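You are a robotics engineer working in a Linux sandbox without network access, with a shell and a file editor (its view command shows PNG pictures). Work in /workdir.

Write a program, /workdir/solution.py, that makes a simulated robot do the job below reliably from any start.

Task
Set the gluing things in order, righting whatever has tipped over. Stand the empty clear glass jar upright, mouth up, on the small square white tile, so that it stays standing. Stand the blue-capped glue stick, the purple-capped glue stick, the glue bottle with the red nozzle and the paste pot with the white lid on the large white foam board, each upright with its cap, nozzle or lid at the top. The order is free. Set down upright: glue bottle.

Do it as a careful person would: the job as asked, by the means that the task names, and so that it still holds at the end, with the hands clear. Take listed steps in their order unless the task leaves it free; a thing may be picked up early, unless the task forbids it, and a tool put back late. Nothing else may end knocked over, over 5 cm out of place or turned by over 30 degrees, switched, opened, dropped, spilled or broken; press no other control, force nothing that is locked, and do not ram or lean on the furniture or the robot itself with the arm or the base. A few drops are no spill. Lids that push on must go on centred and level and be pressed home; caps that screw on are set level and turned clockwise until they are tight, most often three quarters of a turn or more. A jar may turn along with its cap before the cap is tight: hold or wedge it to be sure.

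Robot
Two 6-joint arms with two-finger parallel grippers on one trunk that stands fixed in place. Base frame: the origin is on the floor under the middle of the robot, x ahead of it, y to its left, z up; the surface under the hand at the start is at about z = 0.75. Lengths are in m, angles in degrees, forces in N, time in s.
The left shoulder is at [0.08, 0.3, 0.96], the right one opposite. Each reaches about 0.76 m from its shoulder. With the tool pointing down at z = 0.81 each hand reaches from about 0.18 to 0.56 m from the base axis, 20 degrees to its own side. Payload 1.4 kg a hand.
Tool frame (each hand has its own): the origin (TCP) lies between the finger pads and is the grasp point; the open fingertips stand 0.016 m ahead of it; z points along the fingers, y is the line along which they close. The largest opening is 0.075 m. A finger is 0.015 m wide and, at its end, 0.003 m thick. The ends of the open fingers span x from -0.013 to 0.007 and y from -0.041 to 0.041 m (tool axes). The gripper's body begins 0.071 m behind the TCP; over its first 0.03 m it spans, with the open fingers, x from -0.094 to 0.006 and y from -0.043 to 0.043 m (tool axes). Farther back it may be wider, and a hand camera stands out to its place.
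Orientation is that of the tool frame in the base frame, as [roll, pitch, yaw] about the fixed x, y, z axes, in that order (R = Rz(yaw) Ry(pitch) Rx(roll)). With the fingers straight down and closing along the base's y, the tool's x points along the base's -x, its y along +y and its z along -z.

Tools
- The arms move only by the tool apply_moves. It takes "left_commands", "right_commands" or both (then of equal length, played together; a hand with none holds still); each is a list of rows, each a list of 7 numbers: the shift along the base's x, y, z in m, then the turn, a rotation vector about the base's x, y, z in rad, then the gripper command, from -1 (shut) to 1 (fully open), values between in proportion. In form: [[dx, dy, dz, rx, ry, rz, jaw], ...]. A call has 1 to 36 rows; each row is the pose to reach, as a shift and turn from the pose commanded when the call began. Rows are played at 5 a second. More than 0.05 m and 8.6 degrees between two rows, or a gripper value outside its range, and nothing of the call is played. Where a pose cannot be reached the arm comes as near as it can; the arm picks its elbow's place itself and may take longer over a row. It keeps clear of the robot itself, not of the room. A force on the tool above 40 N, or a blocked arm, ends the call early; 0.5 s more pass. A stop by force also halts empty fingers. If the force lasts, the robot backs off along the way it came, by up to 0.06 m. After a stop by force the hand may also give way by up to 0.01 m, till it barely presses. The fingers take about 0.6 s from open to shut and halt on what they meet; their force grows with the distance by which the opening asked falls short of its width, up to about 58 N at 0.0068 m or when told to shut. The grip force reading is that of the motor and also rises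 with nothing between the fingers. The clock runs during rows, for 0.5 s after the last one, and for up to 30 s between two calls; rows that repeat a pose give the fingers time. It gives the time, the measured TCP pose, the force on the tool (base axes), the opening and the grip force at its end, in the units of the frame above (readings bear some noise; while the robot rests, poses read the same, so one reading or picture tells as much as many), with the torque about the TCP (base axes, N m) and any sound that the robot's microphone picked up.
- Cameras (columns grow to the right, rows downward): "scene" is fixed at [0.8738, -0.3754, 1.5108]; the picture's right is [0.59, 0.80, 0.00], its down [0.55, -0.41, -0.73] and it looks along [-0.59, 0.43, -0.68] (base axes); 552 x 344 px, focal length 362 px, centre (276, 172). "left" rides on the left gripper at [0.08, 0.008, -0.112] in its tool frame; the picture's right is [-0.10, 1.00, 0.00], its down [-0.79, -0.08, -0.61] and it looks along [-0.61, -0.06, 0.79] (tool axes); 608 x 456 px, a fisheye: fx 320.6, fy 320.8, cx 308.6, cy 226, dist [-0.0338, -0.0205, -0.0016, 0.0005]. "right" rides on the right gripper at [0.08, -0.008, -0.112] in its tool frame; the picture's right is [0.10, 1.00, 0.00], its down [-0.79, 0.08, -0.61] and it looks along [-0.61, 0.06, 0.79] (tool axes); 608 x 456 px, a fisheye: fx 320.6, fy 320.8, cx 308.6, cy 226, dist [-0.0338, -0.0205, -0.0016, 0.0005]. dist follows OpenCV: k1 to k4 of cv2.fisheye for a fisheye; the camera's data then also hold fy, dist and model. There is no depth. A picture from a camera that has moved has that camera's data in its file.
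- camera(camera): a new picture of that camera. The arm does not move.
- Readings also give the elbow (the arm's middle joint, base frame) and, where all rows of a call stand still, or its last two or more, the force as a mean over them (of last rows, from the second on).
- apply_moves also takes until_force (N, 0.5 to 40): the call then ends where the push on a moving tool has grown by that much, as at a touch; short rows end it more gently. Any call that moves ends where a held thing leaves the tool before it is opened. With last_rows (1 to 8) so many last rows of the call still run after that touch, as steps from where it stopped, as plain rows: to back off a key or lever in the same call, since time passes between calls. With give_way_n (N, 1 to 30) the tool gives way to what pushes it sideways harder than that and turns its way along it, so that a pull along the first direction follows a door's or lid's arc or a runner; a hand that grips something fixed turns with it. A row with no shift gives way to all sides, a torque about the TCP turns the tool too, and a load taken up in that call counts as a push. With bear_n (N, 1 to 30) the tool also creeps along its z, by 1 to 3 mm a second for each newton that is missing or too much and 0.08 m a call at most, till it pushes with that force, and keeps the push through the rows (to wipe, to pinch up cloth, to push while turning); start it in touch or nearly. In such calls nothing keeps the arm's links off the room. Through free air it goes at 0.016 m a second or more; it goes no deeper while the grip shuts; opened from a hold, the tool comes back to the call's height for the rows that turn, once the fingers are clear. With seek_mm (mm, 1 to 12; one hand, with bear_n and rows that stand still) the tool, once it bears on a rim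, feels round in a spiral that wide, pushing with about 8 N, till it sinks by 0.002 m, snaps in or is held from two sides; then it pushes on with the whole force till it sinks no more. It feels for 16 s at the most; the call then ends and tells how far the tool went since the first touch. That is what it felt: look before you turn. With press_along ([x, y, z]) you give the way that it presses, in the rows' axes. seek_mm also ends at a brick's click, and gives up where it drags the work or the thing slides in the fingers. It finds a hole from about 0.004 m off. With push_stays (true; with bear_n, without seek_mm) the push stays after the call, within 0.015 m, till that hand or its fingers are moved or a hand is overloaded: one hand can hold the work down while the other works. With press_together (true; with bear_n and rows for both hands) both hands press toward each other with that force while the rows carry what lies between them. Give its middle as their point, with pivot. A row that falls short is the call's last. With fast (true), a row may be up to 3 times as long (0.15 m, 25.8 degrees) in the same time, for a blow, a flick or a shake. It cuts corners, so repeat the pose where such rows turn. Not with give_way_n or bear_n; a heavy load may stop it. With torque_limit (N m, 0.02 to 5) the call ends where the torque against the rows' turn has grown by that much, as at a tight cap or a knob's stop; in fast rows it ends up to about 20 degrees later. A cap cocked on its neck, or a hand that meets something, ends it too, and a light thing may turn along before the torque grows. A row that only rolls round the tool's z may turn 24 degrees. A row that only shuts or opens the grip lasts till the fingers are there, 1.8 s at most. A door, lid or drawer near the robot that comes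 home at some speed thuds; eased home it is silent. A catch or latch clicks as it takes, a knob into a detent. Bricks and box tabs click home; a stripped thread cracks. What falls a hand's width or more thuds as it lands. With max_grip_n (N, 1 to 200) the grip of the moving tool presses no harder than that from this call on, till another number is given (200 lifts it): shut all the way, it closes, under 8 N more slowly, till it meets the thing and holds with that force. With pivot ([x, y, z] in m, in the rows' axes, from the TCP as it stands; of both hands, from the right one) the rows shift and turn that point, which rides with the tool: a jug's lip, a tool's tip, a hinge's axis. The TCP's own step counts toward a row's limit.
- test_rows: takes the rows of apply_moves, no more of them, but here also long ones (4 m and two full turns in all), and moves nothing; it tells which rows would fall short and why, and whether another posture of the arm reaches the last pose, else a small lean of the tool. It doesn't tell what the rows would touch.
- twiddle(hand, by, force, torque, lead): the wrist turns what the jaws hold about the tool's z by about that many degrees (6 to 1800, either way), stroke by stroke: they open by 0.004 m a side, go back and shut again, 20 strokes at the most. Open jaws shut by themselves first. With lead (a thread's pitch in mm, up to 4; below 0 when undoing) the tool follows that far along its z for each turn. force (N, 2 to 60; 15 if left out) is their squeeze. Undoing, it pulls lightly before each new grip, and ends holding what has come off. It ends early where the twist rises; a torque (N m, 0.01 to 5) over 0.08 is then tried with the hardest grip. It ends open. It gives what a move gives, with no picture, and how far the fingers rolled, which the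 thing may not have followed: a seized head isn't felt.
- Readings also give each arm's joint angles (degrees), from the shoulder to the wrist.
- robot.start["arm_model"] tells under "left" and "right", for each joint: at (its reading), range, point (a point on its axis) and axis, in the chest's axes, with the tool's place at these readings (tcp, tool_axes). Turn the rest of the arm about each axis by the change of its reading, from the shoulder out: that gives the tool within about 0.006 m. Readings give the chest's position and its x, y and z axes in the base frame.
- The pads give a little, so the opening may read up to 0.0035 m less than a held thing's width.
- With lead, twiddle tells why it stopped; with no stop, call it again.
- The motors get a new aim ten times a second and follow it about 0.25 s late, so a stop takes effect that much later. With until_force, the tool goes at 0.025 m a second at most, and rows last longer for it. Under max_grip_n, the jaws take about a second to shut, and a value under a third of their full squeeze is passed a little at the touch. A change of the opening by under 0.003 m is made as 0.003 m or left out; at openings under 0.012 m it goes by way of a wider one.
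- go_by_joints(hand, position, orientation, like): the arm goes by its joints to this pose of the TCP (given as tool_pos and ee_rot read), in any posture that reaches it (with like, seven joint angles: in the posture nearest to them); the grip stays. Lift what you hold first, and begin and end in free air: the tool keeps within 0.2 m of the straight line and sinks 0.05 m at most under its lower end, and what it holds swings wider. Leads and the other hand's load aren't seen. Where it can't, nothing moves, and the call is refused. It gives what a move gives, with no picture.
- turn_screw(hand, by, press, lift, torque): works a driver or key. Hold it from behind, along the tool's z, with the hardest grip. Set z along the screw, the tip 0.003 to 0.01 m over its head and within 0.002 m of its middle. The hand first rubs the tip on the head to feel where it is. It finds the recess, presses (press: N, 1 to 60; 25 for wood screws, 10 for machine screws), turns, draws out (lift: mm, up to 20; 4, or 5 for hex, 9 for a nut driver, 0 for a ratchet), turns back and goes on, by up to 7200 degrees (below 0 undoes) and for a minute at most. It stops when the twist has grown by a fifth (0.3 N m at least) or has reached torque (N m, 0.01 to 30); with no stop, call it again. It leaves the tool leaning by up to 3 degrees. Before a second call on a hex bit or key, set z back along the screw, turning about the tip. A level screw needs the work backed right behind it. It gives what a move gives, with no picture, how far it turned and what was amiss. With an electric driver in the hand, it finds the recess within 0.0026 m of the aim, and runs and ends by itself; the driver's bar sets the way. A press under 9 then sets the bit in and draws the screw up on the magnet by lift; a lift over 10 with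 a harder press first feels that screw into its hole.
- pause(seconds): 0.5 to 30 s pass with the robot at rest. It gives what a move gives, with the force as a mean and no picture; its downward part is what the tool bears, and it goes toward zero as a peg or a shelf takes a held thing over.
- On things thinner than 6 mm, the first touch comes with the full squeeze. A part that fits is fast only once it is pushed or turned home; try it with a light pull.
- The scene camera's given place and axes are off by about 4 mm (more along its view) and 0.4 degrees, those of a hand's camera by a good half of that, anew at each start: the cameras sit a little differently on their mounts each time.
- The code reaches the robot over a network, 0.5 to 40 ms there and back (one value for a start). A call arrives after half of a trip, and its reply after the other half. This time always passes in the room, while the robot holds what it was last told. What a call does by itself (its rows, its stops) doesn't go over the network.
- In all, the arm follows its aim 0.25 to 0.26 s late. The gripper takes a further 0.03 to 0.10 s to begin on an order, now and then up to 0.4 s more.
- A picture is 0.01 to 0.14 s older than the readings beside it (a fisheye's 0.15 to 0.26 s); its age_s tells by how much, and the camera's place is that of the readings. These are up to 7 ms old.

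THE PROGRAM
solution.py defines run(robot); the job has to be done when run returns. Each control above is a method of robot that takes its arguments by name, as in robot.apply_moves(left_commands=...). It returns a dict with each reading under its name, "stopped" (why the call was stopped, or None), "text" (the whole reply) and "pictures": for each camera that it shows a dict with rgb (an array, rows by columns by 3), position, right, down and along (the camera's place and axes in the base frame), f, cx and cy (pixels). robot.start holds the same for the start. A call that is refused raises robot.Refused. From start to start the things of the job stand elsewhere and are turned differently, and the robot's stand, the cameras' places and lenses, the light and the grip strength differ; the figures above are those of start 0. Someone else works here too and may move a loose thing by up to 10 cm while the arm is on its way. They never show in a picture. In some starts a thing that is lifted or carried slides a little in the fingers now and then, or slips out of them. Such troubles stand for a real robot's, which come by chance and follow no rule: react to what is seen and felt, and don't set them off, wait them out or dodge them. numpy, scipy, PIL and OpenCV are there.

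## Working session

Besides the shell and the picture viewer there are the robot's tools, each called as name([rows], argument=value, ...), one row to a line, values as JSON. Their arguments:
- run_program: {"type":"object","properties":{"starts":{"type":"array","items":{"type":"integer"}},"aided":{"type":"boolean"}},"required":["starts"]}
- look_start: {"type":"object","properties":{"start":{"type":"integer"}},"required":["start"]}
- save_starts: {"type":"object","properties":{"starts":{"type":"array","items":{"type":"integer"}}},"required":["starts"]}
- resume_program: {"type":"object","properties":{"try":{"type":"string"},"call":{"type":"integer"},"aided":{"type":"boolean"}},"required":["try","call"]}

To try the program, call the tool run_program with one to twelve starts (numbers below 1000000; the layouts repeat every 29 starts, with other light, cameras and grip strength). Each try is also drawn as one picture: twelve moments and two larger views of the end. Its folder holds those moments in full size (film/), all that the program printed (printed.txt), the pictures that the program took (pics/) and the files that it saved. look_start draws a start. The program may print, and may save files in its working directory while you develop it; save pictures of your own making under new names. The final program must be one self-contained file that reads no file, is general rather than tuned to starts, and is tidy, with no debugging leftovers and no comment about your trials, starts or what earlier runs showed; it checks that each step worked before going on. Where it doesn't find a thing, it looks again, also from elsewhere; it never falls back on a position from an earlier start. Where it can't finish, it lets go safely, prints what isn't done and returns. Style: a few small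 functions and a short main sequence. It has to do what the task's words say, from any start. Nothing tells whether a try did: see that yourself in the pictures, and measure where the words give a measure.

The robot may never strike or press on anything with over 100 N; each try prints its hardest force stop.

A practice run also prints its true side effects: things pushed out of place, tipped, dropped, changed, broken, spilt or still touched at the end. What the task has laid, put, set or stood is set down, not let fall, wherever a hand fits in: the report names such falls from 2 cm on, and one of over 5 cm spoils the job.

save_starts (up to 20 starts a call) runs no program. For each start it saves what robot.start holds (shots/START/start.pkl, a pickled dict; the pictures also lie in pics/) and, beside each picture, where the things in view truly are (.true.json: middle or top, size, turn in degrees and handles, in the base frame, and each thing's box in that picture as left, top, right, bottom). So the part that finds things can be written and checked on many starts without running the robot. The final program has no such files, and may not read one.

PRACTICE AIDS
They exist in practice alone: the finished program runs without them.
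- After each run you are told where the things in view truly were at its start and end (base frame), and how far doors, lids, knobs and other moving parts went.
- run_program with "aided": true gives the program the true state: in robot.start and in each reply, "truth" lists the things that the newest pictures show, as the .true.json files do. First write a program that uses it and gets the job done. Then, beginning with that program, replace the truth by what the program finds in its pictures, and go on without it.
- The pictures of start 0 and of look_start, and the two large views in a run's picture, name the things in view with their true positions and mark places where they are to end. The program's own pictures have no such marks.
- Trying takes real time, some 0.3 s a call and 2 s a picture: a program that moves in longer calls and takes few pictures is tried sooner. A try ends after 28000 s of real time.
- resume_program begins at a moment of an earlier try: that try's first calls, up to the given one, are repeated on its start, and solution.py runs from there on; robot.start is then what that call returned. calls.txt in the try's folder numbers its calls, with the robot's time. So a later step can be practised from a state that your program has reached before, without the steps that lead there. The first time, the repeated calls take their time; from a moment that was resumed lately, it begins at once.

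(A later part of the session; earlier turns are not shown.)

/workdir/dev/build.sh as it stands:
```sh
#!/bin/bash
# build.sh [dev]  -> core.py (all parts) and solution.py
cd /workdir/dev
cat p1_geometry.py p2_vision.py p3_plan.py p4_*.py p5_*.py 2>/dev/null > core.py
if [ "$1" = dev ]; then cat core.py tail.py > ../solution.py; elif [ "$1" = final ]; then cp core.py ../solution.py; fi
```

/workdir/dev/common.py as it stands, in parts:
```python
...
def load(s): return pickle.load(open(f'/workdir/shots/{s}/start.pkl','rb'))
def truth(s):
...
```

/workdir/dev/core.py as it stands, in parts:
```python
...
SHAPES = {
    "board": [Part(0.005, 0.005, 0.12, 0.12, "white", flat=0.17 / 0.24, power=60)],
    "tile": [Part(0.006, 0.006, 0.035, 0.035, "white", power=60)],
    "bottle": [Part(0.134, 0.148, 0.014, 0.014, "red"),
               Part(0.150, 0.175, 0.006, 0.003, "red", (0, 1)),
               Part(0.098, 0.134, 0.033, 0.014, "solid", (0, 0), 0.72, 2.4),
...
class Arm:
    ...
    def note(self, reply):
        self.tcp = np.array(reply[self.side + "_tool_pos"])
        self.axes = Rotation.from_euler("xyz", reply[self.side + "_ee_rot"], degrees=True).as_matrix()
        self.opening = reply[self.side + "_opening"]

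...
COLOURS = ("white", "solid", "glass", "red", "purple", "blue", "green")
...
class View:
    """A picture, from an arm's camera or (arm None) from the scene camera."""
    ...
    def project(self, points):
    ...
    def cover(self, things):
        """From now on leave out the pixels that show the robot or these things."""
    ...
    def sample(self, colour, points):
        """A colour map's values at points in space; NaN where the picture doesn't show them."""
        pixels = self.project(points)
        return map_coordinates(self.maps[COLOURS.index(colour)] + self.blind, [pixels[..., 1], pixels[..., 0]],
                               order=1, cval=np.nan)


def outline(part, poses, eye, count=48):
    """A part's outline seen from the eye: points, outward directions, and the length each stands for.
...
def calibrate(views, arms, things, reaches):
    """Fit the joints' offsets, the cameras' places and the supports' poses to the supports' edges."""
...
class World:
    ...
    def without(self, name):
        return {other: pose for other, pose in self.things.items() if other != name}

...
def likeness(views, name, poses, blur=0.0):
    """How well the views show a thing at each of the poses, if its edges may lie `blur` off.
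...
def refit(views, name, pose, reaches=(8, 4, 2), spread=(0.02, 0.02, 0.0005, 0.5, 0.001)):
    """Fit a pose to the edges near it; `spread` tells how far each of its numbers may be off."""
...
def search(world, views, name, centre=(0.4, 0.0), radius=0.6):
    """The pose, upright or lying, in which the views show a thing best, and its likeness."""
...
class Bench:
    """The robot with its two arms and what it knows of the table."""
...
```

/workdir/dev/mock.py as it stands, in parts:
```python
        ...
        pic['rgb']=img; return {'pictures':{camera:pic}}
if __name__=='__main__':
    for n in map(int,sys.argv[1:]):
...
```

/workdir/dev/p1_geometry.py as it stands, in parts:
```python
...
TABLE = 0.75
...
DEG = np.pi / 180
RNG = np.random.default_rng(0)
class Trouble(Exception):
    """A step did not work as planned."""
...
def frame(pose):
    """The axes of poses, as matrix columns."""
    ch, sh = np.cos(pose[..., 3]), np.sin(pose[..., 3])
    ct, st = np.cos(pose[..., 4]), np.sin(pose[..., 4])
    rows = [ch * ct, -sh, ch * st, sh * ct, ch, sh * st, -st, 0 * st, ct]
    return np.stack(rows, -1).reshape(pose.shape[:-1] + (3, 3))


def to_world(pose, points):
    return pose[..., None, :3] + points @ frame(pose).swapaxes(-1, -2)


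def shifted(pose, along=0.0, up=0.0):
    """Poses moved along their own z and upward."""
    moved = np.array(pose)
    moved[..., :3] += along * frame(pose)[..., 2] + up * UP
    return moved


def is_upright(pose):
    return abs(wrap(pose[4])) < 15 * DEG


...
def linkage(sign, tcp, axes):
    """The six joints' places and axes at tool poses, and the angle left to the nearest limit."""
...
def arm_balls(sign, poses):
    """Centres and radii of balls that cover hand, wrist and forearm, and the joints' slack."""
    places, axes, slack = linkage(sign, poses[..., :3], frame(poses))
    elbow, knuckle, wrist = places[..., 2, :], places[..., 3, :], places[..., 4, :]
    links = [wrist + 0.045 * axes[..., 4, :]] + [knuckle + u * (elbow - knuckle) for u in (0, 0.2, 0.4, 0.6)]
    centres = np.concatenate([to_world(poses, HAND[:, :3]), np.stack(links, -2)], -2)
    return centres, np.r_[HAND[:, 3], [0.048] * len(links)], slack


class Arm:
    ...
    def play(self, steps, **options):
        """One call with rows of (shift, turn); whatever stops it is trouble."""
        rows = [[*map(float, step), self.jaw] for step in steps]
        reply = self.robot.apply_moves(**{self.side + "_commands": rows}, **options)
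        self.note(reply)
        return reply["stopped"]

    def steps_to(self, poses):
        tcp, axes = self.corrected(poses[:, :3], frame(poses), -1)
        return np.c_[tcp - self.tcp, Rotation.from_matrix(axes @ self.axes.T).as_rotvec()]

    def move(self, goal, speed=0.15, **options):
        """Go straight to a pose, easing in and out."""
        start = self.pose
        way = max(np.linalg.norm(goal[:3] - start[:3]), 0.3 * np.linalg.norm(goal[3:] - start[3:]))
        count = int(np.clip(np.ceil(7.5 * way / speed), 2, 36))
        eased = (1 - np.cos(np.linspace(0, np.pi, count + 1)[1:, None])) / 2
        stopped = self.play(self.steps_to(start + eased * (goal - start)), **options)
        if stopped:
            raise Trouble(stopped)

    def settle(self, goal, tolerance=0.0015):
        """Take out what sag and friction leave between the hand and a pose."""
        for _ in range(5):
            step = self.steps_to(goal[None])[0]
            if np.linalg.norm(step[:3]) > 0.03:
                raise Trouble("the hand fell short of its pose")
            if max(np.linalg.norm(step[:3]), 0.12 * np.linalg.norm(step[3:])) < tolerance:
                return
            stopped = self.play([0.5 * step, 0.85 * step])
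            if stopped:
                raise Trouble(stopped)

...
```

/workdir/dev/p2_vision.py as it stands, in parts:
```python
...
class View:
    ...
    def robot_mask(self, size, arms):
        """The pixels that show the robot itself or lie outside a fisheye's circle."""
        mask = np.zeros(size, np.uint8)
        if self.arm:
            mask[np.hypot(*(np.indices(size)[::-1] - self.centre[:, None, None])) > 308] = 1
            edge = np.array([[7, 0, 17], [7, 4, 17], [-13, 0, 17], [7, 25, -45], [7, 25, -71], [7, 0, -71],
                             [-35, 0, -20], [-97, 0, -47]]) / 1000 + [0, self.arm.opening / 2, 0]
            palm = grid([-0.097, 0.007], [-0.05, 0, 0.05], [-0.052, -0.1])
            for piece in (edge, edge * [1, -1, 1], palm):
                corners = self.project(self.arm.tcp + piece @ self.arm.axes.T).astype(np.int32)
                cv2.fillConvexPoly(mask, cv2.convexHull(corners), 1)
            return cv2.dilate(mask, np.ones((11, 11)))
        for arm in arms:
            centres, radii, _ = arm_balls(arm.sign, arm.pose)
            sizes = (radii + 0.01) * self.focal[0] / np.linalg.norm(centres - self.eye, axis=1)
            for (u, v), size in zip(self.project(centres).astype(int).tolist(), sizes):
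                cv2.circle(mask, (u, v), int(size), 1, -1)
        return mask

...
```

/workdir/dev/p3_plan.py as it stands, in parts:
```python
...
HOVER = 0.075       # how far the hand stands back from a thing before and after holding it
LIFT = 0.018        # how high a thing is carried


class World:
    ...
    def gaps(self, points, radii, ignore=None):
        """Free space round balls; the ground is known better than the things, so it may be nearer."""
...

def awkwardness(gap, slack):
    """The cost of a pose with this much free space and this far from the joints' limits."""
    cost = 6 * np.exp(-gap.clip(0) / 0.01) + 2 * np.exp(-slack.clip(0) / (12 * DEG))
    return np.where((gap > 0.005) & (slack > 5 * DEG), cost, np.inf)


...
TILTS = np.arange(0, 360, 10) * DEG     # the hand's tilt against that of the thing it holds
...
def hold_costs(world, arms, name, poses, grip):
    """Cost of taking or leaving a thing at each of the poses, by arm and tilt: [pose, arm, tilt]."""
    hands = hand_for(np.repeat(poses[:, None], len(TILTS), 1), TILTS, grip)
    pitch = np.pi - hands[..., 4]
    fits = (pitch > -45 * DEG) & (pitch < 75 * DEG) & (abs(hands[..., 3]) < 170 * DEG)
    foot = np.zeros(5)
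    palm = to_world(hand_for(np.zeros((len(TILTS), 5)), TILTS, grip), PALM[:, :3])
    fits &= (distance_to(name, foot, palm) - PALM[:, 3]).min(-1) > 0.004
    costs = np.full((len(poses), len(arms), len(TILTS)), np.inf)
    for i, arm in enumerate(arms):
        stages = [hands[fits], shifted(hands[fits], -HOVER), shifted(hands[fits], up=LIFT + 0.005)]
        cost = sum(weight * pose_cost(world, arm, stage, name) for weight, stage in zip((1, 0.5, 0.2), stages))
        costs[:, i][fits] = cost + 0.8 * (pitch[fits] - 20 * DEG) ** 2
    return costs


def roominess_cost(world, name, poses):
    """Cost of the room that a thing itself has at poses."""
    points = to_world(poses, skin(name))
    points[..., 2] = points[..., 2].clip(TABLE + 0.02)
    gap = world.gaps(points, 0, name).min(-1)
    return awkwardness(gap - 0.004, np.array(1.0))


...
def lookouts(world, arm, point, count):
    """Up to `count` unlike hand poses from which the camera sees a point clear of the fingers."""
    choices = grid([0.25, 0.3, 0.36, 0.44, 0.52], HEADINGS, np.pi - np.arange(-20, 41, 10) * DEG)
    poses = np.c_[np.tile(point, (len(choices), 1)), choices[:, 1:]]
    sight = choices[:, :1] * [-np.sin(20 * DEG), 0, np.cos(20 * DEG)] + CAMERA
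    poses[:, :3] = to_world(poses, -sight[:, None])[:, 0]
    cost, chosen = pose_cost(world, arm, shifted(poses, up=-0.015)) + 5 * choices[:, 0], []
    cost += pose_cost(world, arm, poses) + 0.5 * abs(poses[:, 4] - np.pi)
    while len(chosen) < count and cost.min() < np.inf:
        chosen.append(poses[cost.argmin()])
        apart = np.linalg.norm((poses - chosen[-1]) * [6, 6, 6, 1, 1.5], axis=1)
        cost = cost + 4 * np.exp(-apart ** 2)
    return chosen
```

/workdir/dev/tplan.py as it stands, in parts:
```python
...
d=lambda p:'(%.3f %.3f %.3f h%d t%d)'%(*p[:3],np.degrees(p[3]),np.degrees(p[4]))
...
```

```bash
cd /workdir/dev; python - <<'E'
s=open('p3_plan.py').read()
a=s.index('def awkwardness'); b=s.index('TILTS = ')
s=s[:a]+'''def awkwardness(gap, slack=1.0):
    """The cost of a pose with this much free space and this far from the joints' limits."""
    lack = (0.005 - gap).clip(0) / 0.02 + np.maximum(5 * DEG - slack, 0) / (20 * DEG)
    cost = 6 * np.exp(-gap.clip(0) / 0.01) + 2 * np.exp(-np.maximum(slack, 0) / (12 * DEG))
    return cost + BLOCKED * ((lack > 0) + lack)


def pose_cost(world, arm, poses, ignore=None):
    """Awkwardness of hand poses."""
    slack = linkage(arm.sign, poses[..., :3], frame(poses))[2]
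    gap = np.zeros_like(slack)
    gap[slack > 0] = world.gaps(*arm_balls(arm.sign, poses[slack > 0]), ignore).min(-1)
    return awkwardness(gap, slack)


def route(world, arm, goal, load=None):
    """Poses along a short, roomy curve to a goal. A load (name, points in the tool frame) stays low."""
    def costs(poses):
        cost = 1 + pose_cost(world, arm, poses, load and load[0])
        if load:
            points = to_world(poses, load[1])
            cost += awkwardness(world.gaps(points, 0, load[0]).min(-1))
            cost += 100 * (points[..., 2].min(-1) - TABLE)
        return cost

    u = np.linspace(0, 1, 40)[:, None]
    bezier = np.array([1, 3, 3, 1]) * u ** np.arange(4) * (1 - u) ** np.arange(3, -1, -1)
    spread = np.array([0.1, 0.1, 0.03, 0.4, 0.05] if load else [0.1, 0.1, 0.12, 0.5, 0.4])
    best = np.linspace(arm.pose, goal, 4)
    allowed = max(BLOCKED, 1.05 * costs(best[[0, 3]]).max())
    for attempt in range(25):
        knots = np.repeat(best[None], 40, 0)
        noise = RNG.normal(size=(39, 2, 5)) + RNG.normal(size=(39, 1, 5))
        knots[1:, 1:3] += RNG.random((39, 1, 1)) ** 2 * spread * noise
        knots[1:, 1:3, 2] = np.maximum(knots[1:, 1:3, 2], best[[0, 3], 2].min())
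        ways = bezier @ knots
        cost = costs(ways[:, 1:])
        choice = (cost * (stride(np.diff(ways, axis=1)) + 0.001)).sum(-1).argmin()
        best = knots[choice]
        if attempt >= 4 and cost[choice].max() < allowed:
            return ways[choice]
    raise Trouble("found no clear way")


def travel(world, arm, goal, load=None):
    arm.follow(route(world, arm, goal, load), 0.08 if load else 0.2)


'''+s[b:]
s=s.replace("LIFT = 0.018        # how high a thing is carried\n","LIFT = 0.03         # how high a thing is carried\nBLOCKED = 1000      # costs from here on mean that a pose can't be had\n")
s=s.replace("np.full((len(poses), len(arms), len(TILTS)), np.inf)","np.full((len(poses), len(arms), len(TILTS)), np.inf)")
s=s.replace("return awkwardness(gap - 0.004, np.array(1.0))","return awkwardness(gap - 0.004)")
s=s.replace("while len(chosen) < count and cost.min() < np.inf:","while len(chosen) < count and cost.min() < BLOCKED:")
s=s.replace("stages = [hands[fits], shifted(hands[fits], -HOVER), shifted(hands[fits], up=LIFT + 0.005)]\n        cost = sum(weight * pose_cost(world, arm, stage, name) for weight, stage in zip((1, 0.5, 0.2), stages))",
"stages = np.stack([hands[fits], shifted(hands[fits], -HOVER), shifted(hands[fits], up=LIFT)])\n        cost = pose_cost(world, arm, stages, name)\n        cost = cost.max(0) + 0.5 * cost.mean(0)")
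open('p3_plan.py','w').write(s)
s=open('p1_geometry.py').read()
s=s.replace('''"""Centres and radii of balls that cover hand, wrist and forearm, and the joints' slack."""
    places, axes, slack = linkage''','''"""Centres and radii of balls that cover hand, wrist and forearm."""
    places, axes, _ = linkage''').replace("[0.048] * len(links)], slack","[0.048] * len(links)]")
a=s.index('    def move(self'); b=s.index('    def settle')
s=s[:a]+'''    def follow(self, way, speed, **options):
        """Go along a row of poses, easing in and out."""
        covered = np.r_[0, np.cumsum(stride(np.diff(way, axis=0)))]
        count = int(7.5 * covered[-1] / speed) + 2
        eased = covered[-1] * (1 - np.cos(np.linspace(0, np.pi, count + 1)[1:])) / 2
        poses = np.column_stack([np.interp(eased, covered, values) for values in way.T])
        for some in np.array_split(poses, (count + 35) // 36):
            stopped = self.play(self.steps_to(some), **options)
            if stopped:
                raise Trouble(stopped)

    def move(self, goal, speed=0.15, **options):
        self.follow(np.array([self.pose, goal]), speed, **options)

'''+s[b:]
s=s.replace('''def is_upright(pose):''','''def stride(change):
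    """The length of changes of pose, a radian counting as 0.35 m."""
    return np.linalg.norm(change * [1, 1, 1, 0.35, 0.35], axis=-1)


def is_upright(pose):''')
open('p1_geometry.py','w').write(s)
s=open('p2_vision.py').read()
s=s.replace("centres, radii, _ = arm_balls","centres, radii = arm_balls")
open('p2_vision.py','w').write(s)
E
./build.sh dev; python mock.py $(seq 0 28) 2>&1 | grep -v '^==' | cut -c1-170 | tail -32
```

```text
calls 28 pics 11 robot s 92 cpu 1 {'jar': 112, 'bottle': 131, 'paste pot': 171, 'paint pot': 70, 'blue stick': 102, 'purple stick': 138, 'table': 116}
calls 28 pics 11 robot s 92 cpu 1 {'jar': 141, 'bottle': 180, 'paste pot': 181, 'paint pot': 147, 'blue stick': 155, 'purple stick': 179, 'table': 111}
calls 28 pics 11 robot s 94 cpu 1 {'jar': 135, 'bottle': 86, 'paste pot': 161, 'paint pot': 78, 'blue stick': 130, 'purple stick': 175, 'table': 113}
calls 28 pics 11 robot s 91 cpu 1 {'jar': 133, 'bottle': 149, 'paste pot': 201, 'paint pot': 107, 'blue stick': 115, 'purple stick': 140, 'table': 129}
calls 28 pics 11 robot s 93 cpu 1 {'jar': 134, 'bottle': 153, 'paste pot': 165, 'paint pot': 89, 'blue stick': 138, 'purple stick': 183, 'table': 114}
calls 30 pics 11 robot s 103 cpu 1 {'jar': 263, 'bottle': 132, 'paste pot': 176, 'blue stick': 50, 'purple stick': 106, 'paint pot': 202, 'table': 124}
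calls 28 pics 11 robot s 93 cpu 1 {'jar': 99, 'bottle': 98, 'paste pot': 183, 'paint pot': 71, 'blue stick': 96, 'purple stick': 135, 'table': 109}
calls 29 pics 11 robot s 94 cpu 1 {'jar': 71, 'bottle': 104, 'paste pot': 176, 'paint pot': 72, 'blue stick': 102, 'purple stick': 172, 'table': 116}
calls 28 pics 11 robot s 92 cpu 1 {'jar': 153, 'bottle': 103, 'paste pot': 190, 'paint pot': 100, 'blue stick': 132, 'purple stick': 178, 'table': 111}
calls 28 pics 11 robot s 88 cpu 1 {'jar': 78, 'bottle': 125, 'paste pot': 186, 'paint pot': 78, 'blue stick': 67, 'purple stick': 128, 'table': 118}
calls 29 pics 11 robot s 98 cpu 1 {'jar': 170, 'bottle': 96, 'paste pot': 167, 'paint pot': 169, 'blue stick': 153, 'purple stick': 175, 'table': 111}
calls 28 pics 11 robot s 93 cpu 1 {'jar': 108, 'bottle': 50, 'paste pot': 136, 'paint pot': 64, 'blue stick': 109, 'purple stick': 136, 'table': 105}
calls 28 pics 11 robot s 92 cpu 1 {'jar': 114, 'bottle': 54, 'paste pot': 171, 'paint pot': 74, 'blue stick': 117, 'purple stick': 147, 'table': 110}
calls 28 pics 11 robot s 90 cpu 1 {'jar': 175, 'bottle': 151, 'paste pot': 185, 'paint pot': 135, 'blue stick': 136, 'purple stick': 150, 'table': 123}
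calls 28 pics 11 robot s 91 cpu 1 {'jar': 166, 'bottle': 83, 'paste pot': 172, 'paint pot': 168, 'blue stick': 134, 'purple stick': 177, 'table': 110}
calls 28 pics 11 robot s 91 cpu 1 {'jar': 132, 'bottle': 83, 'paste pot': 183, 'paint pot': 101, 'blue stick': 108, 'purple stick': 119, 'table': 117}
calls 27 pics 11 robot s 87 cpu 1 {'jar': 135, 'bottle': 115, 'paste pot': 167, 'paint pot': 106, 'blue stick': 107, 'purple stick': 126, 'table': 113}
calls 28 pics 11 robot s 92 cpu 1 {'jar': 165, 'bottle': 114, 'paste pot': 182, 'paint pot': 161, 'blue stick': 160, 'purple stick': 195, 'table': 122}
calls 28 pics 11 robot s 90 cpu 1 {'jar': 137, 'bottle': 135, 'paste pot': 184, 'paint pot': 109, 'blue stick': 106, 'purple stick': 118, 'table': 111}
calls 28 pics 11 robot s 93 cpu 1 {'jar': 101, 'bottle': 135, 'paste pot': 164, 'paint pot': 59, 'blue stick': 110, 'purple stick': 156, 'table': 112}
calls 29 pics 11 robot s 94 cpu 1 {'jar': 68, 'bottle': 110, 'paste pot': 161, 'paint pot': 54, 'blue stick': 87, 'purple stick': 156, 'table': 107}
calls 30 pics 11 robot s 109 cpu 1 {'jar': 172, 'bottle': 71, 'paste pot': 165, 'paint pot': 171, 'blue stick': 163, 'purple stick': 162, 'table': 128}
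calls 29 pics 11 robot s 97 cpu 1 {'jar': 169, 'bottle': 79, 'paste pot': 171, 'paint pot': 173, 'blue stick': 154, 'purple stick': 172, 'table': 113}
calls 30 pics 11 robot s 109 cpu 1 {'jar': 155, 'bottle': 72, 'paste pot': 168, 'paint pot': 159, 'blue stick': 154, 'purple stick': 158, 'table': 114}
calls 28 pics 11 robot s 91 cpu 1 {'jar': 120, 'bottle': 44, 'paste pot': 189, 'paint pot': 93, 'blue stick': 114, 'purple stick': 133, 'table': 124}
calls 28 pics 11 robot s 93 cpu 1 {'jar': 94, 'bottle': 122, 'paste pot': 182, 'paint pot': 69, 'blue stick': 109, 'purple stick': 162, 'table': 115}
calls 28 pics 11 robot s 92 cpu 1 {'jar': 160, 'bottle': 174, 'paste pot': 178, 'paint pot': 109, 'blue stick': 154, 'purple stick': 184, 'table': 117}
calls 28 pics 11 robot s 90 cpu 1 {'jar': 168, 'bottle': 74, 'paste pot': 143, 'paint pot': 149, 'blue stick': 100, 'purple stick': 107, 'table': 110}
calls 28 pics 11 robot s 91 cpu 1 {'jar': 137, 'bottle': 120, 'paste pot': 158, 'paint pot': 84, 'blue stick': 144, 'purple stick': 188, 'table': 122}
```

run_program(starts=[2,5,9,23], aided=true)

```text
start 2: the program ran to its end; ended at 100 s after 39 calls; force stops 0; side effects: none; picture: runs/008_start2/film.png
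truly, at the start (base frame, m): rinsing jar middle [0.591, 0.252, 0.782], turned -89.0 degrees; drip tile middle [0.457, 0.122, 0.753], turned 120.0 degrees; white glue bottle middle [0.562, 0.066, 0.837], turned -178.0 degrees; foam base board top [0.43, -0.169, 0.755], turned -90.0 degrees; glue stick middle [0.58, -0.209, 0.791], turned -90.0 degrees; glue stick middle [0.6, -0.119, 0.791], turned -90.0 degrees; paste pot middle [0.44, 0.031, 0.775], turned -90.0 degrees; paint pot lid middle [0.48, 0.251, 0.797], turned -90.0 degrees; paint pot middle [0.48, 0.251, 0.775], turned -90.0 degrees; foam base board middle [0.43, -0.169, 0.752], turned -90.0 degrees; glue stick cap middle [0.58, -0.209, 0.822], turned -90.0 degrees; blue glue stick knob middle [0.58, -0.209, 0.756], turned to -0.0 degrees (shut 0.0, open 720.0); paper swim ring middle [0.635, -0.315, 0.75], its own corners [[0.624, -0.304, 0.75], [0.624, -0.326, 0.75], [0.646, -0.326, 0.75], [0.646, -0.304, 0.75]], 100% lying open; glue stick cap middle [0.6, -0.119, 0.822], turned -90.0 degrees; paper swim ring middle [0.63, -0.385, 0.75], its own corners [[0.619, -0.374, 0.75], [0.619, -0.396, 0.75], [0.641, -0.396, 0.75], [0.641, -0.374, 0.75]], 100% lying open; paste pot lid middle [0.44, 0.031, 0.797], turned -90.0 degrees
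truly, at the end (base frame, m): rinsing jar middle [0.591, 0.252, 0.782], turned -89.0 degrees; drip tile middle [0.457, 0.122, 0.753], turned 120.0 degrees; white glue bottle middle [0.562, 0.066, 0.837], turned -178.0 degrees; foam base board top [0.43, -0.169, 0.755], turned -90.0 degrees; glue stick middle [0.58, -0.209, 0.791], turned -90.0 degrees; glue stick middle [0.6, -0.119, 0.791], turned -90.0 degrees; paste pot middle [0.44, 0.031, 0.775], turned -90.0 degrees; paint pot lid middle [0.48, 0.251, 0.797], turned -90.0 degrees; paint pot middle [0.48, 0.251, 0.775], turned -90.0 degrees
truly, parts that move: blue glue stick knob turns from 0 (shut) to 720 (open) degrees: -0 at the start, -0 to -0 on the way, -0 at the end; purple glue stick knob turns from 0 (shut) to 720 (open) degrees: -0 at the start, -0 to -0 on the way, -0 at the end; black binder clip jaw turns from 0 (shut) to 38 (open) degrees: -0 at the start, -0 to -0 on the way, -0 at the end

start 5: the program ran to its end; ended at 108 s after 40 calls; force stops 0; side effects: none; picture: runs/008_start5/film.png
truly, at the start (base frame, m): rinsing jar middle [0.715, 0.092, 0.782], turned -134.0 degrees; drip tile middle [0.554, 0.125, 0.753], turned -93.0 degrees; white glue bottle middle [0.497, -0.083, 0.837], turned 17.0 degrees; foam base board top [0.304, -0.092, 0.755], turned -135.0 degrees; glue stick middle [0.382, -0.226, 0.791], turned -135.0 degrees; glue stick middle [0.46, -0.177, 0.791], turned -135.0 degrees; paste pot middle [0.453, 0.042, 0.775], turned -135.0 degrees; glue stick cap middle [0.382, -0.226, 0.822], turned -135.0 degrees; blue glue stick knob middle [0.382, -0.226, 0.756], turned to -0.0 degrees (shut 0.0, open 720.0); glue stick cap middle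 [0.46, -0.177, 0.822], turned -135.0 degrees; paper swim ring middle [0.524, -0.315, 0.75], its own corners [[0.524, -0.299, 0.75], [0.509, -0.315, 0.75], [0.524, -0.33, 0.75], [0.54, -0.315, 0.75]], 100% lying open; paper air bed middle [0.529, -0.314, 0.75], its own corners [[0.521, -0.299, 0.75], [0.512, -0.317, 0.75], [0.541, -0.33, 0.75], [0.549, -0.313, 0.75]], 100% lying open; paper swim ring middle [0.297, -0.389, 0.75], its own corners [[0.297, -0.373, 0.75], [0.282, -0.389, 0.75], [0.297, -0.404, 0.75], [0.312, -0.389, 0.75]], 100% lying open; purple glue stick knob middle [0.46, -0.177, 0.756], turned to -0.0 degrees (shut 0.0, open 720.0); wooden parasol stand middle [0.322, -0.456, 0.763], turned -135.0 degrees; paper parasol middle [0.556, -0.38, 0.774], turned -120.0 degrees
truly, at the end (base frame, m): rinsing jar middle [0.715, 0.092, 0.782], turned -134.0 degrees; drip tile middle [0.554, 0.125, 0.753], turned -93.0 degrees; white glue bottle middle [0.497, -0.083, 0.837], turned 17.0 degrees; foam base board top [0.304, -0.092, 0.755], turned -135.0 degrees; glue stick middle [0.382, -0.226, 0.791], turned -135.0 degrees; glue stick middle [0.46, -0.177, 0.791], turned -135.0 degrees; paste pot middle [0.453, 0.042, 0.775], turned -135.0 degrees; hot glue rod middle [0.315, -0.671, 0.868], slid to 0.0 (shut 0.0, open 0.045); glue gun switch middle [0.291, -0.703, 0.889], slid to 0.0 (shut 0.0, open 0.008); hot glue gun middle [0.262, -0.742, 0.818], turned -127.0 degrees; glue gun trigger middle [0.268, -0.733, 0.831], slid to -0.0 (shut 0.0, open 0.01); wooden parasol stand middle [0.322, -0.456, 0.763], turned -135.0 degrees; paper swim ring middle [0.244, -0.435, 0.75], its own corners [[0.244, -0.419, 0.75], [0.229, -0.435, 0.75], [0.244, -0.45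, 0.75], [0.259, -0.435, 0.75]], 100% lying open; paper swim ring middle [0.297, -0.389, 0.75], its own corners [[0.297, -0.373, 0.75], [0.282, -0.389, 0.75], [0.297, -0.404, 0.75], [0.312, -0.389, 0.75]], 100% lying open; wiping cloth middle [0.477, -0.625, 0.751], its own corners [[0.479, -0.509, 0.751], [0.368, -0.619, 0.751], [0.474, -0.733, 0.751], [0.585, -0.623, 0.751]], 100% lying open; paste brush middle [0.343, -0.824, 0.754], turned -137.0 degrees
truly, parts that move: blue glue stick knob turns from 0 (shut) to 720 (open) degrees: -0 at the start, -0 to -0 on the way, -0 at the end; purple glue stick knob turns from 0 (shut) to 720 (open) degrees: -0 at the start, -0 to -0 on the way, -0 at the end; hot glue rod slides from 0 (shut) to 45 (open) mm: 0 at the start, 0 to 0 on the way, 0 at the end; glue gun switch slides from 0 (shut) to 8 (open) mm: 0 at the start, 0 to 0 on the way, 0 at the end; glue gun trigger slides from 0 (shut) to 10 (open) mm: -0 at the start, -0 to -0 on the way, -0 at the end; black binder clip jaw turns from 0 (shut) to 38 (open) degrees: -0 at the start, -0 to -0 on the way, -0 at the end; black binder clip upper wire turns from 0 (shut) to 160 (open) degrees: -0 at the start, -0 to -0 on the way, -0 at the end

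start 9: the program ran to its end; ended at 96 s after 39 calls; force stops 0; side effects: none; picture: runs/008_start9/film.png
truly, at the start (base frame, m): rinsing jar middle [0.491, 0.218, 0.782], turned -89.0 degrees; drip tile middle [0.258, -0.026, 0.753], turned -175.0 degrees; white glue bottle middle [0.438, -0.011, 0.837], turned 86.0 degrees; foam base board top [0.33, -0.203, 0.755], turned -90.0 degrees; glue stick middle [0.48, -0.243, 0.791], turned -90.0 degrees; glue stick middle [0.5, -0.153, 0.791], turned -90.0 degrees; paste pot middle [0.34, -0.003, 0.775], turned -90.0 degrees; glue stick cap middle [0.48, -0.243, 0.822], turned -90.0 degrees; paint pot lid middle [0.38, 0.217, 0.797], turned -90.0 degrees; paint pot middle [0.38, 0.217, 0.775], turned -90.0 degrees; blue glue stick knob middle [0.48, -0.243, 0.756], turned to -0.0 degrees (shut 0.0, open 720.0); foam base board middle [0.33, -0.203, 0.752], turned -90.0 degrees; paper swim ring middle [0.53, -0.285, 0.75], its own corners [[0.519, -0.274, 0.75], [0.519, -0.296, 0.75], [0.541, -0.296, 0.75], [0.541, -0.274, 0.75]], 100% lying open; glue stick cap middle [0.5, -0.153, 0.822], turned -90.0 degrees; purple glue stick knob middle [0.5, -0.153, 0.756], turned to -0.0 degrees (shut 0.0, open 720.0); wooden parasol stand middle [0.6, -0.245, 0.763], turned -90.0 degrees
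truly, at the end (base frame, m): rinsing jar middle [0.491, 0.218, 0.782], turned -89.0 degrees; drip tile middle [0.258, -0.026, 0.753], turned -175.0 degrees; white glue bottle middle [0.438, -0.011, 0.837], turned 86.0 degrees; foam base board top [0.33, -0.203, 0.755], turned -90.0 degrees; glue stick middle [0.48, -0.243, 0.791], turned -90.0 degrees; glue stick middle [0.5, -0.153, 0.791], turned -90.0 degrees; paste pot middle [0.34, -0.003, 0.775], turned -90.0 degrees; paint pot lid middle [0.38, 0.217, 0.797], turned -90.0 degrees; glue stick cap middle [0.48, -0.243, 0.822], turned -90.0 degrees; craft paper sheet middle [0.612, 0.585, 0.75], its own corners [[0.511, 0.664, 0.75], [0.503, 0.517, 0.75], [0.713, 0.506, 0.75], [0.721, 0.653, 0.75]], 100% lying open; paint pot middle [0.38, 0.217, 0.775], turned -90.0 degrees; foam base board middle [0.33, -0.203, 0.752], turned -90.0 degrees; blue glue stick knob middle [0.48, -0.243, 0.756], turned to -0.0 degrees (shut 0.0, open 720.0); paper swim ring middle [0.53, -0.285, 0.75], its own corners [[0.519, -0.274, 0.75], [0.519, -0.296, 0.75], [0.541, -0.296, 0.75], [0.541, -0.274, 0.75]], 100% lying open
truly, parts that move: blue glue stick knob turns from 0 (shut) to 720 (open) degrees: -0 at the start, -0 to -0 on the way, -0 at the end; purple glue stick knob turns from 0 (shut) to 720 (open) degrees: -0 at the start, -0 to -0 on the way, -0 at the end; hot glue rod slides from 0 (shut) to 45 (open) mm: 0 at the start, 0 to 0 on the way, 0 at the end; black binder clip jaw turns from 0 (shut) to 38 (open) degrees: -0 at the start, -0 to -0 on the way, -0 at the end; black binder clip upper wire turns from 0 (shut) to 160 (open) degrees: -0 at the start, -0 to -0 on the way, -0 at the end; black binder clip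 lower wire turns from 0 (shut) to 160 (open) degrees: -0 at the start, -0 to -0 on the way, -0 at the end

start 23: the program ran to its end; ended at 115 s after 40 calls; force stops 0; side effects: none; picture: runs/008_start23/film.png
truly, at the start (base frame, m): rinsing jar middle [0.541, 0.381, 0.782], turned -89.0 degrees; drip tile middle [0.34, 0.397, 0.753], turned -66.0 degrees; white glue bottle middle [0.499, 0.106, 0.837], turned -85.0 degrees; foam base board top [0.38, -0.04, 0.755], turned -90.0 degrees; glue stick middle [0.53, -0.08, 0.791], turned -90.0 degrees; glue stick middle [0.55, 0.01, 0.791], turned -90.0 degrees; paste pot middle [0.39, 0.16, 0.775], turned -90.0 degrees; paper swim ring middle [0.58, -0.285, 0.75], its own corners [[0.569, -0.274, 0.75], [0.569, -0.296, 0.75], [0.591, -0.296, 0.75], [0.591, -0.274, 0.75]], 100% lying open; paper swim ring middle [0.585, -0.215, 0.75], its own corners [[0.574, -0.204, 0.75], [0.574, -0.226, 0.75], [0.596, -0.226, 0.75], [0.596, -0.204, 0.75]], 100% lying open; glue stick cap middle [0.53, -0.08, 0.822], turned -90.0 degrees; paint pot lid middle [0.43, 0.38, 0.797], turned -90.0 degrees; paint pot middle [0.43, 0.38, 0.775], turned -90.0 degrees; wooden parasol stand middle [0.65, -0.245, 0.763], turned -90.0 degrees; blue glue stick knob middle [0.53, -0.08, 0.756], turned to -0.0 degrees (shut 0.0, open 720.0); foam base board middle [0.38, -0.04, 0.752], turned -90.0 degrees; glue stick cap middle [0.55, 0.01, 0.822], turned -90.0 degrees
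truly, at the end (base frame, m): rinsing jar middle [0.541, 0.381, 0.782], turned -89.0 degrees; drip tile middle [0.34, 0.397, 0.753], turned -66.0 degrees; white glue bottle middle [0.499, 0.106, 0.837], turned -85.0 degrees; foam base board top [0.38, -0.04, 0.755], turned -90.0 degrees; glue stick middle [0.53, -0.08, 0.791], turned -90.0 degrees; glue stick middle [0.55, 0.01, 0.791], turned -90.0 degrees; paste pot middle [0.39, 0.16, 0.775], turned -90.0 degrees; paint pot lid middle [0.43, 0.38, 0.797], turned -90.0 degrees; paint pot middle [0.43, 0.38, 0.775], turned -90.0 degrees
truly, parts that move: blue glue stick knob turns from 0 (shut) to 720 (open) degrees: -0 at the start, -0 to -0 on the way, -0 at the end; purple glue stick knob turns from 0 (shut) to 720 (open) degrees: -0 at the start, -0 to -0 on the way, -0 at the end; black binder clip jaw turns from 0 (shut) to 38 (open) degrees: -0 at the start, -0 to -0 on the way, -0 at the end; black binder clip upper wire turns from 0 (shut) to 160 (open) degrees: -0 at the start, -0 to -0 on the way, -0 at the end
```

```bash
cd /workdir/dev; cat > replay.py <<'E'
import sys,time
from lay import *
from core import *
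import core
from tplan import d
class Log:
    """runs/<name>: entries (method, kwargs, reply), pictures filled in from pics/"""
    def __init__(s,name):
        s.dir='/workdir/runs/'+name; s.log=pickle.load(open(s.dir+'/log.pkl','rb')); s.start=s.log[0][2]; s.n=int(name.split('start')[1])
        s.truth0=poses(truth(s.n%29))
    def picture(s,i):
        cam=s.log[i][1]['camera']; p=dict(s.log[i][2]['pictures'][cam]); p['rgb']=cv2.imread('%s/pics/%03d_%s.png'%(s.dir,i,cam))[:,:,::-1].copy(); return cam,p
    def views(s,b,upto=None):
        out=[]
        for i,(m,kw,r) in enumerate(s.log[:upto]):
            if 'left_tool_pos' in r:
                for a in b.arms: a.note(r)
            if m=='camera':
                cam,p=s.picture(i); v=View(p,{'left':b.arms[0],'right':b.arms[1]}.get(cam),b.arms); v.rgb=p['rgb']; v.i=i; v.truth=r.get('truth'); out.append(v)
        return out
def draw(v,things,col=(0,255,0),img=None):
    img=v.rgb[:,:,::-1].copy() if img is None else img
    for n,p in things.items():
        for part in SHAPES[n]:
            pts,_,L=outline(part,p[None],v.eye)
            for q in v.project(pts[0][L[0]!=0]):
                if abs(q).max()<2000: cv2.circle(img,(int(round(q[0])),int(round(q[1]))),0,col,-1)
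    return img
def sheet(imgs,path,cols=4,scale=1):
    imgs=[cv2.copyMakeBorder(i,0,456-i.shape[0],0,608-i.shape[1],0) for i in imgs]
    while len(imgs)%cols: imgs.append(0*imgs[0])
    im=np.vstack([np.hstack(imgs[i:i+cols]) for i in range(0,len(imgs),cols)])
    cv2.imwrite('/workdir/view/'+path,cv2.resize(im,None,fx=scale,fy=scale,interpolation=cv2.INTER_AREA))
E
cat > tcal.py <<'E'
from replay import *
np.set_printoptions(precision=1,suppress=True,linewidth=200)
for name in sys.argv[1:]:
    L=Log(name);b=Bench(L);views=L.views(b);w=b.world;P=L.truth0
    t=time.time()
    w.things['board'],sc=search(w,views[:1],'board')
    e=calibrate(views,b.arms,w.things,(40,25,12,6,3));print(name,'cal %.1fs'%(time.time()-t))
    for n in ('bottle','blue stick','purple stick','paint pot','tile','paste pot','jar'):
        t=time.time();w.things[n],sc=search(w,views,n);print('  ',n,d(w.things[n]),(w.things[n]-P[n])[:3]*1e3,'%.2f %.1fs'%(sc,time.time()-t))
    e=calibrate(views,b.arms,w.things,(6,3,2))
    for a in b.arms: print(a.side,a.offsets/DEG,a.camera_shift*1e3)
    for n in P:
        for v in views: v.cover(w.without(n))
        w.things[n]=refit(views,n,w.things[n]);print('  ',n,(w.things[n]-P[n])[:3]*1e3,likeness(views,n,w.things[n][None])[0].round(2)*100)
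    sheet([draw(v,w.things) for v in views],'t.png',4,0.8)
E
python tcal.py 008_start2
```

```text
[ WARN:0@0.270] global loadsave.cpp:275 findDecoder imread_('/workdir/runs/008_start2/pics/006_scene.png'): can't open/read file: check file path/integrity
Traceback (most recent call last):
  File "/workdir/dev/tcal.py", line 4, in <module>
    L=Log(name);b=Bench(L);views=L.views(b);w=b.world;P=L.truth0
                                 ~~~~~~~^^^
  File "/workdir/dev/replay.py", line 19, in views
    cam,p=s.picture(i); v=View(p,{'left':b.arms[0],'right':b.arms[1]}.get(cam),b.arms); v.rgb=p['rgb']; v.i=i; v.truth=r.get('truth'); out.append(v)
          ~~~~~~~~~^^^
  File "/workdir/dev/replay.py", line 12, in picture
    cam=s.log[i][1]['camera']; p=dict(s.log[i][2]['pictures'][cam]); p['rgb']=cv2.imread('%s/pics/%03d_%s.png'%(s.dir,i,cam))[:,:,::-1].copy(); return cam,p
                                                                              ~~~~~~~~~~~~~~~~~~~~~~~~~~~~~~~~~~~~~~~~~~~~~~~^^^^^^^^^^
TypeError: 'NoneType' object is not subscriptable
```

```bash
cd /workdir; ls runs/008_start2/pics | grep png | tr '\n' ' '; head -20 runs/008_start2/calls.txt | tr '\n' ';'
```

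```text
000_left.png 000_right.png 000_scene.png 008_scene.png 012_left.png 016_left.png 020_left.png 024_left.png 028_left.png 034_right.png 038_right.png 044_right.png 048_right.png 052_right.png 1 2.6 s apply_moves;2 6.1 s apply_moves;3 8.7 s apply_moves;4 12.1 s apply_moves;5 13.1 s pause;6 13.1 s camera;7 19.9 s apply_moves;8 20.9 s pause;9 20.9 s camera;10 24.3 s apply_moves;11 25.4 s pause;12 25.4 s camera;13 30.6 s apply_moves;14 31.6 s pause;15 31.6 s camera;16 36.4 s apply_moves;17 37.5 s pause;18 37.5 s camera;19 44.7 s apply_moves;20 45.7 s pause;
```

```bash
cd /workdir/dev; python - <<'E'
s=open('replay.py').read()
s=s.replace("""        s.truth0=""","""        s.files=dict(zip([i for i,e in enumerate(s.log) if e[0]=='camera'],sorted(glob.glob(s.dir+'/pics/*.png'),key=lambda f:int(os.path.basename(f).split('_')[0]))[3:]))
        s.truth0=""").replace("cv2.imread('%s/pics/%03d_%s.png'%(s.dir,i,cam))","cv2.imread(s.files[i])")
open('replay.py','w').write(s)
E
python tcal.py 008_start2
```

```text
008_start2 cal 2.7s
   bottle (0.555 0.067 0.749 h100 t0) [-6.9  1.3 -0.9] 0.38 2.4s
   blue stick (0.575 -0.210 0.749 h36 t0) [-5.5 -1.4 -0.5] 0.40 1.6s
   purple stick (0.593 -0.120 0.749 h79 t0) [-6.5 -1.  -1.2] 0.39 1.6s
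   paint pot (0.470 0.254 0.749 h9 t0) [-10.    2.7  -1.2] 0.41 1.4s
   tile (0.447 0.124 0.748 h30 t0) [-10.1   2.4  -1.6] 0.49 0.9s
   paste pot (0.832 0.355 0.776 h186 t90) [392.4 324.1  25.8] 0.27 2.7s
   jar (0.724 0.327 0.783 h10 t90) [176.8  75.5  -0.2] 0.51 2.8s
left [ 0.2  2.4 -3.1  5.5  1.4 -0.5] [ 0.8  0.7 -1.5]
right [ 1.2 -0.2 -0.1  1.4 -1.3 -0.4] [-0.2  0.4  0.7]
   jar [175.4  77.7  -0.4] [56.]
   tile [-11.8   4.9  -0.5] [66.]
   bottle [-10.    5.6  -0.8] [38.]
   board [-8.8  3.1  0.2] [73.]
   paste pot [390.2 327.   25.6] [30.]
   paint pot [-12.8   5.1  -0.6] [59.]
   blue stick [-6.6  4.  -1.2] [43.]
   purple stick [-7.5  4.3 -1.8] [40.]
```

View /workdir/view/t.png

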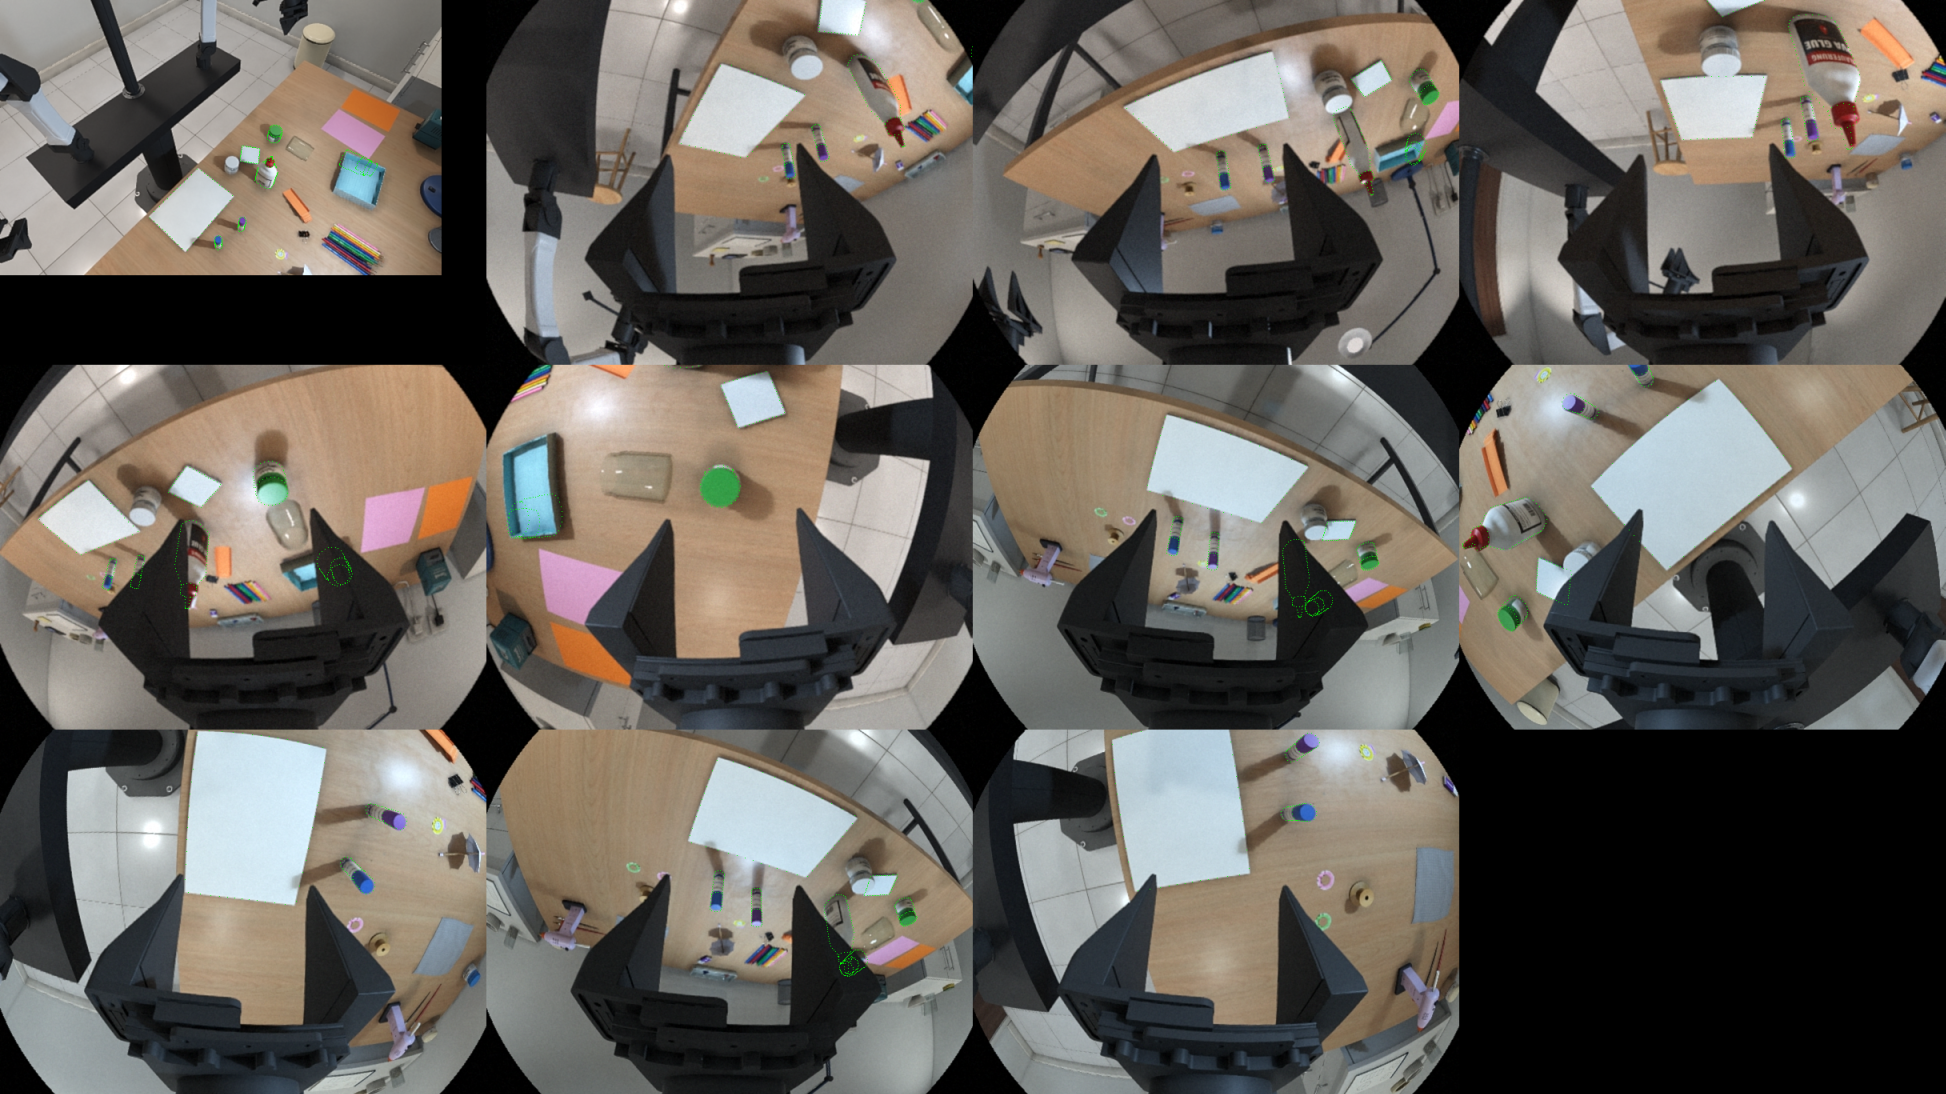

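```bash
cd /workdir/dev; cat > tmaps.py <<'E'
from replay import *
def truecal(L,b,views):
    """calibrate with supports pinned to the truth"""
    w=b.world; w.things={k:L.truth0[k].copy() for k in('board',)}
    calibrate(views,b.arms,w.things,(40,25,12,6,3))
    b0=w.things['board']; t0=L.truth0['board']
    for n,p in L.truth0.items():
        if n!='board':
            q=p.copy(); q[:3]+=b0[:3]-t0[:3]; w.things[n]=q
    for n in w.things:
        for v in views: v.cover(w.without(n))
        w.things[n]=refit(views,n,w.things[n],(12,6,3))
    calibrate(views,b.arms,w.things,(6,3,2))
    for n in w.things:
        for v in views: v.cover(w.without(n))
        w.things[n]=refit(views,n,w.things[n])
    return w
if __name__=='__main__':
  rows=[];what=sys.argv[1];cols=sys.argv[2].split(',')
  for name in sys.argv[3:]:
    L=Log(name);b=Bench(L);views=L.views(b);w=truecal(L,b,views);cr=[]
    for v in views:
        v.cover({});c=shifted(w.things[what],0.035)[:3]
        if np.isnan(v.sample('white',c[None])[0]): continue
        u=v.project(c);r=0.07*v.focal[0]/np.linalg.norm(c-v.eye);M=np.array([[75/r,0,75-u[0]*75/r],[0,75/r,75-u[1]*75/r]])
        g=lambda m:cv2.cvtColor((np.nan_to_num(m)*140+50).clip(0,255).astype(np.uint8),cv2.COLOR_GRAY2BGR)
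        cr.append(np.vstack([cv2.warpAffine(i,M,(150,150)) for i in [v.rgb[:,:,::-1].copy()]+[g(v.maps[COLOURS.index(k)]) for k in cols]]))
    cr=(cr+[0*cr[0]]*10)[:10];rows.append(np.hstack(cr))
  cv2.imwrite('../view/t.png',np.vstack(rows))
E
python tmaps.py jar glass 008_start2 008_start5 008_start9 008_start23
```

```text
(no output)
```

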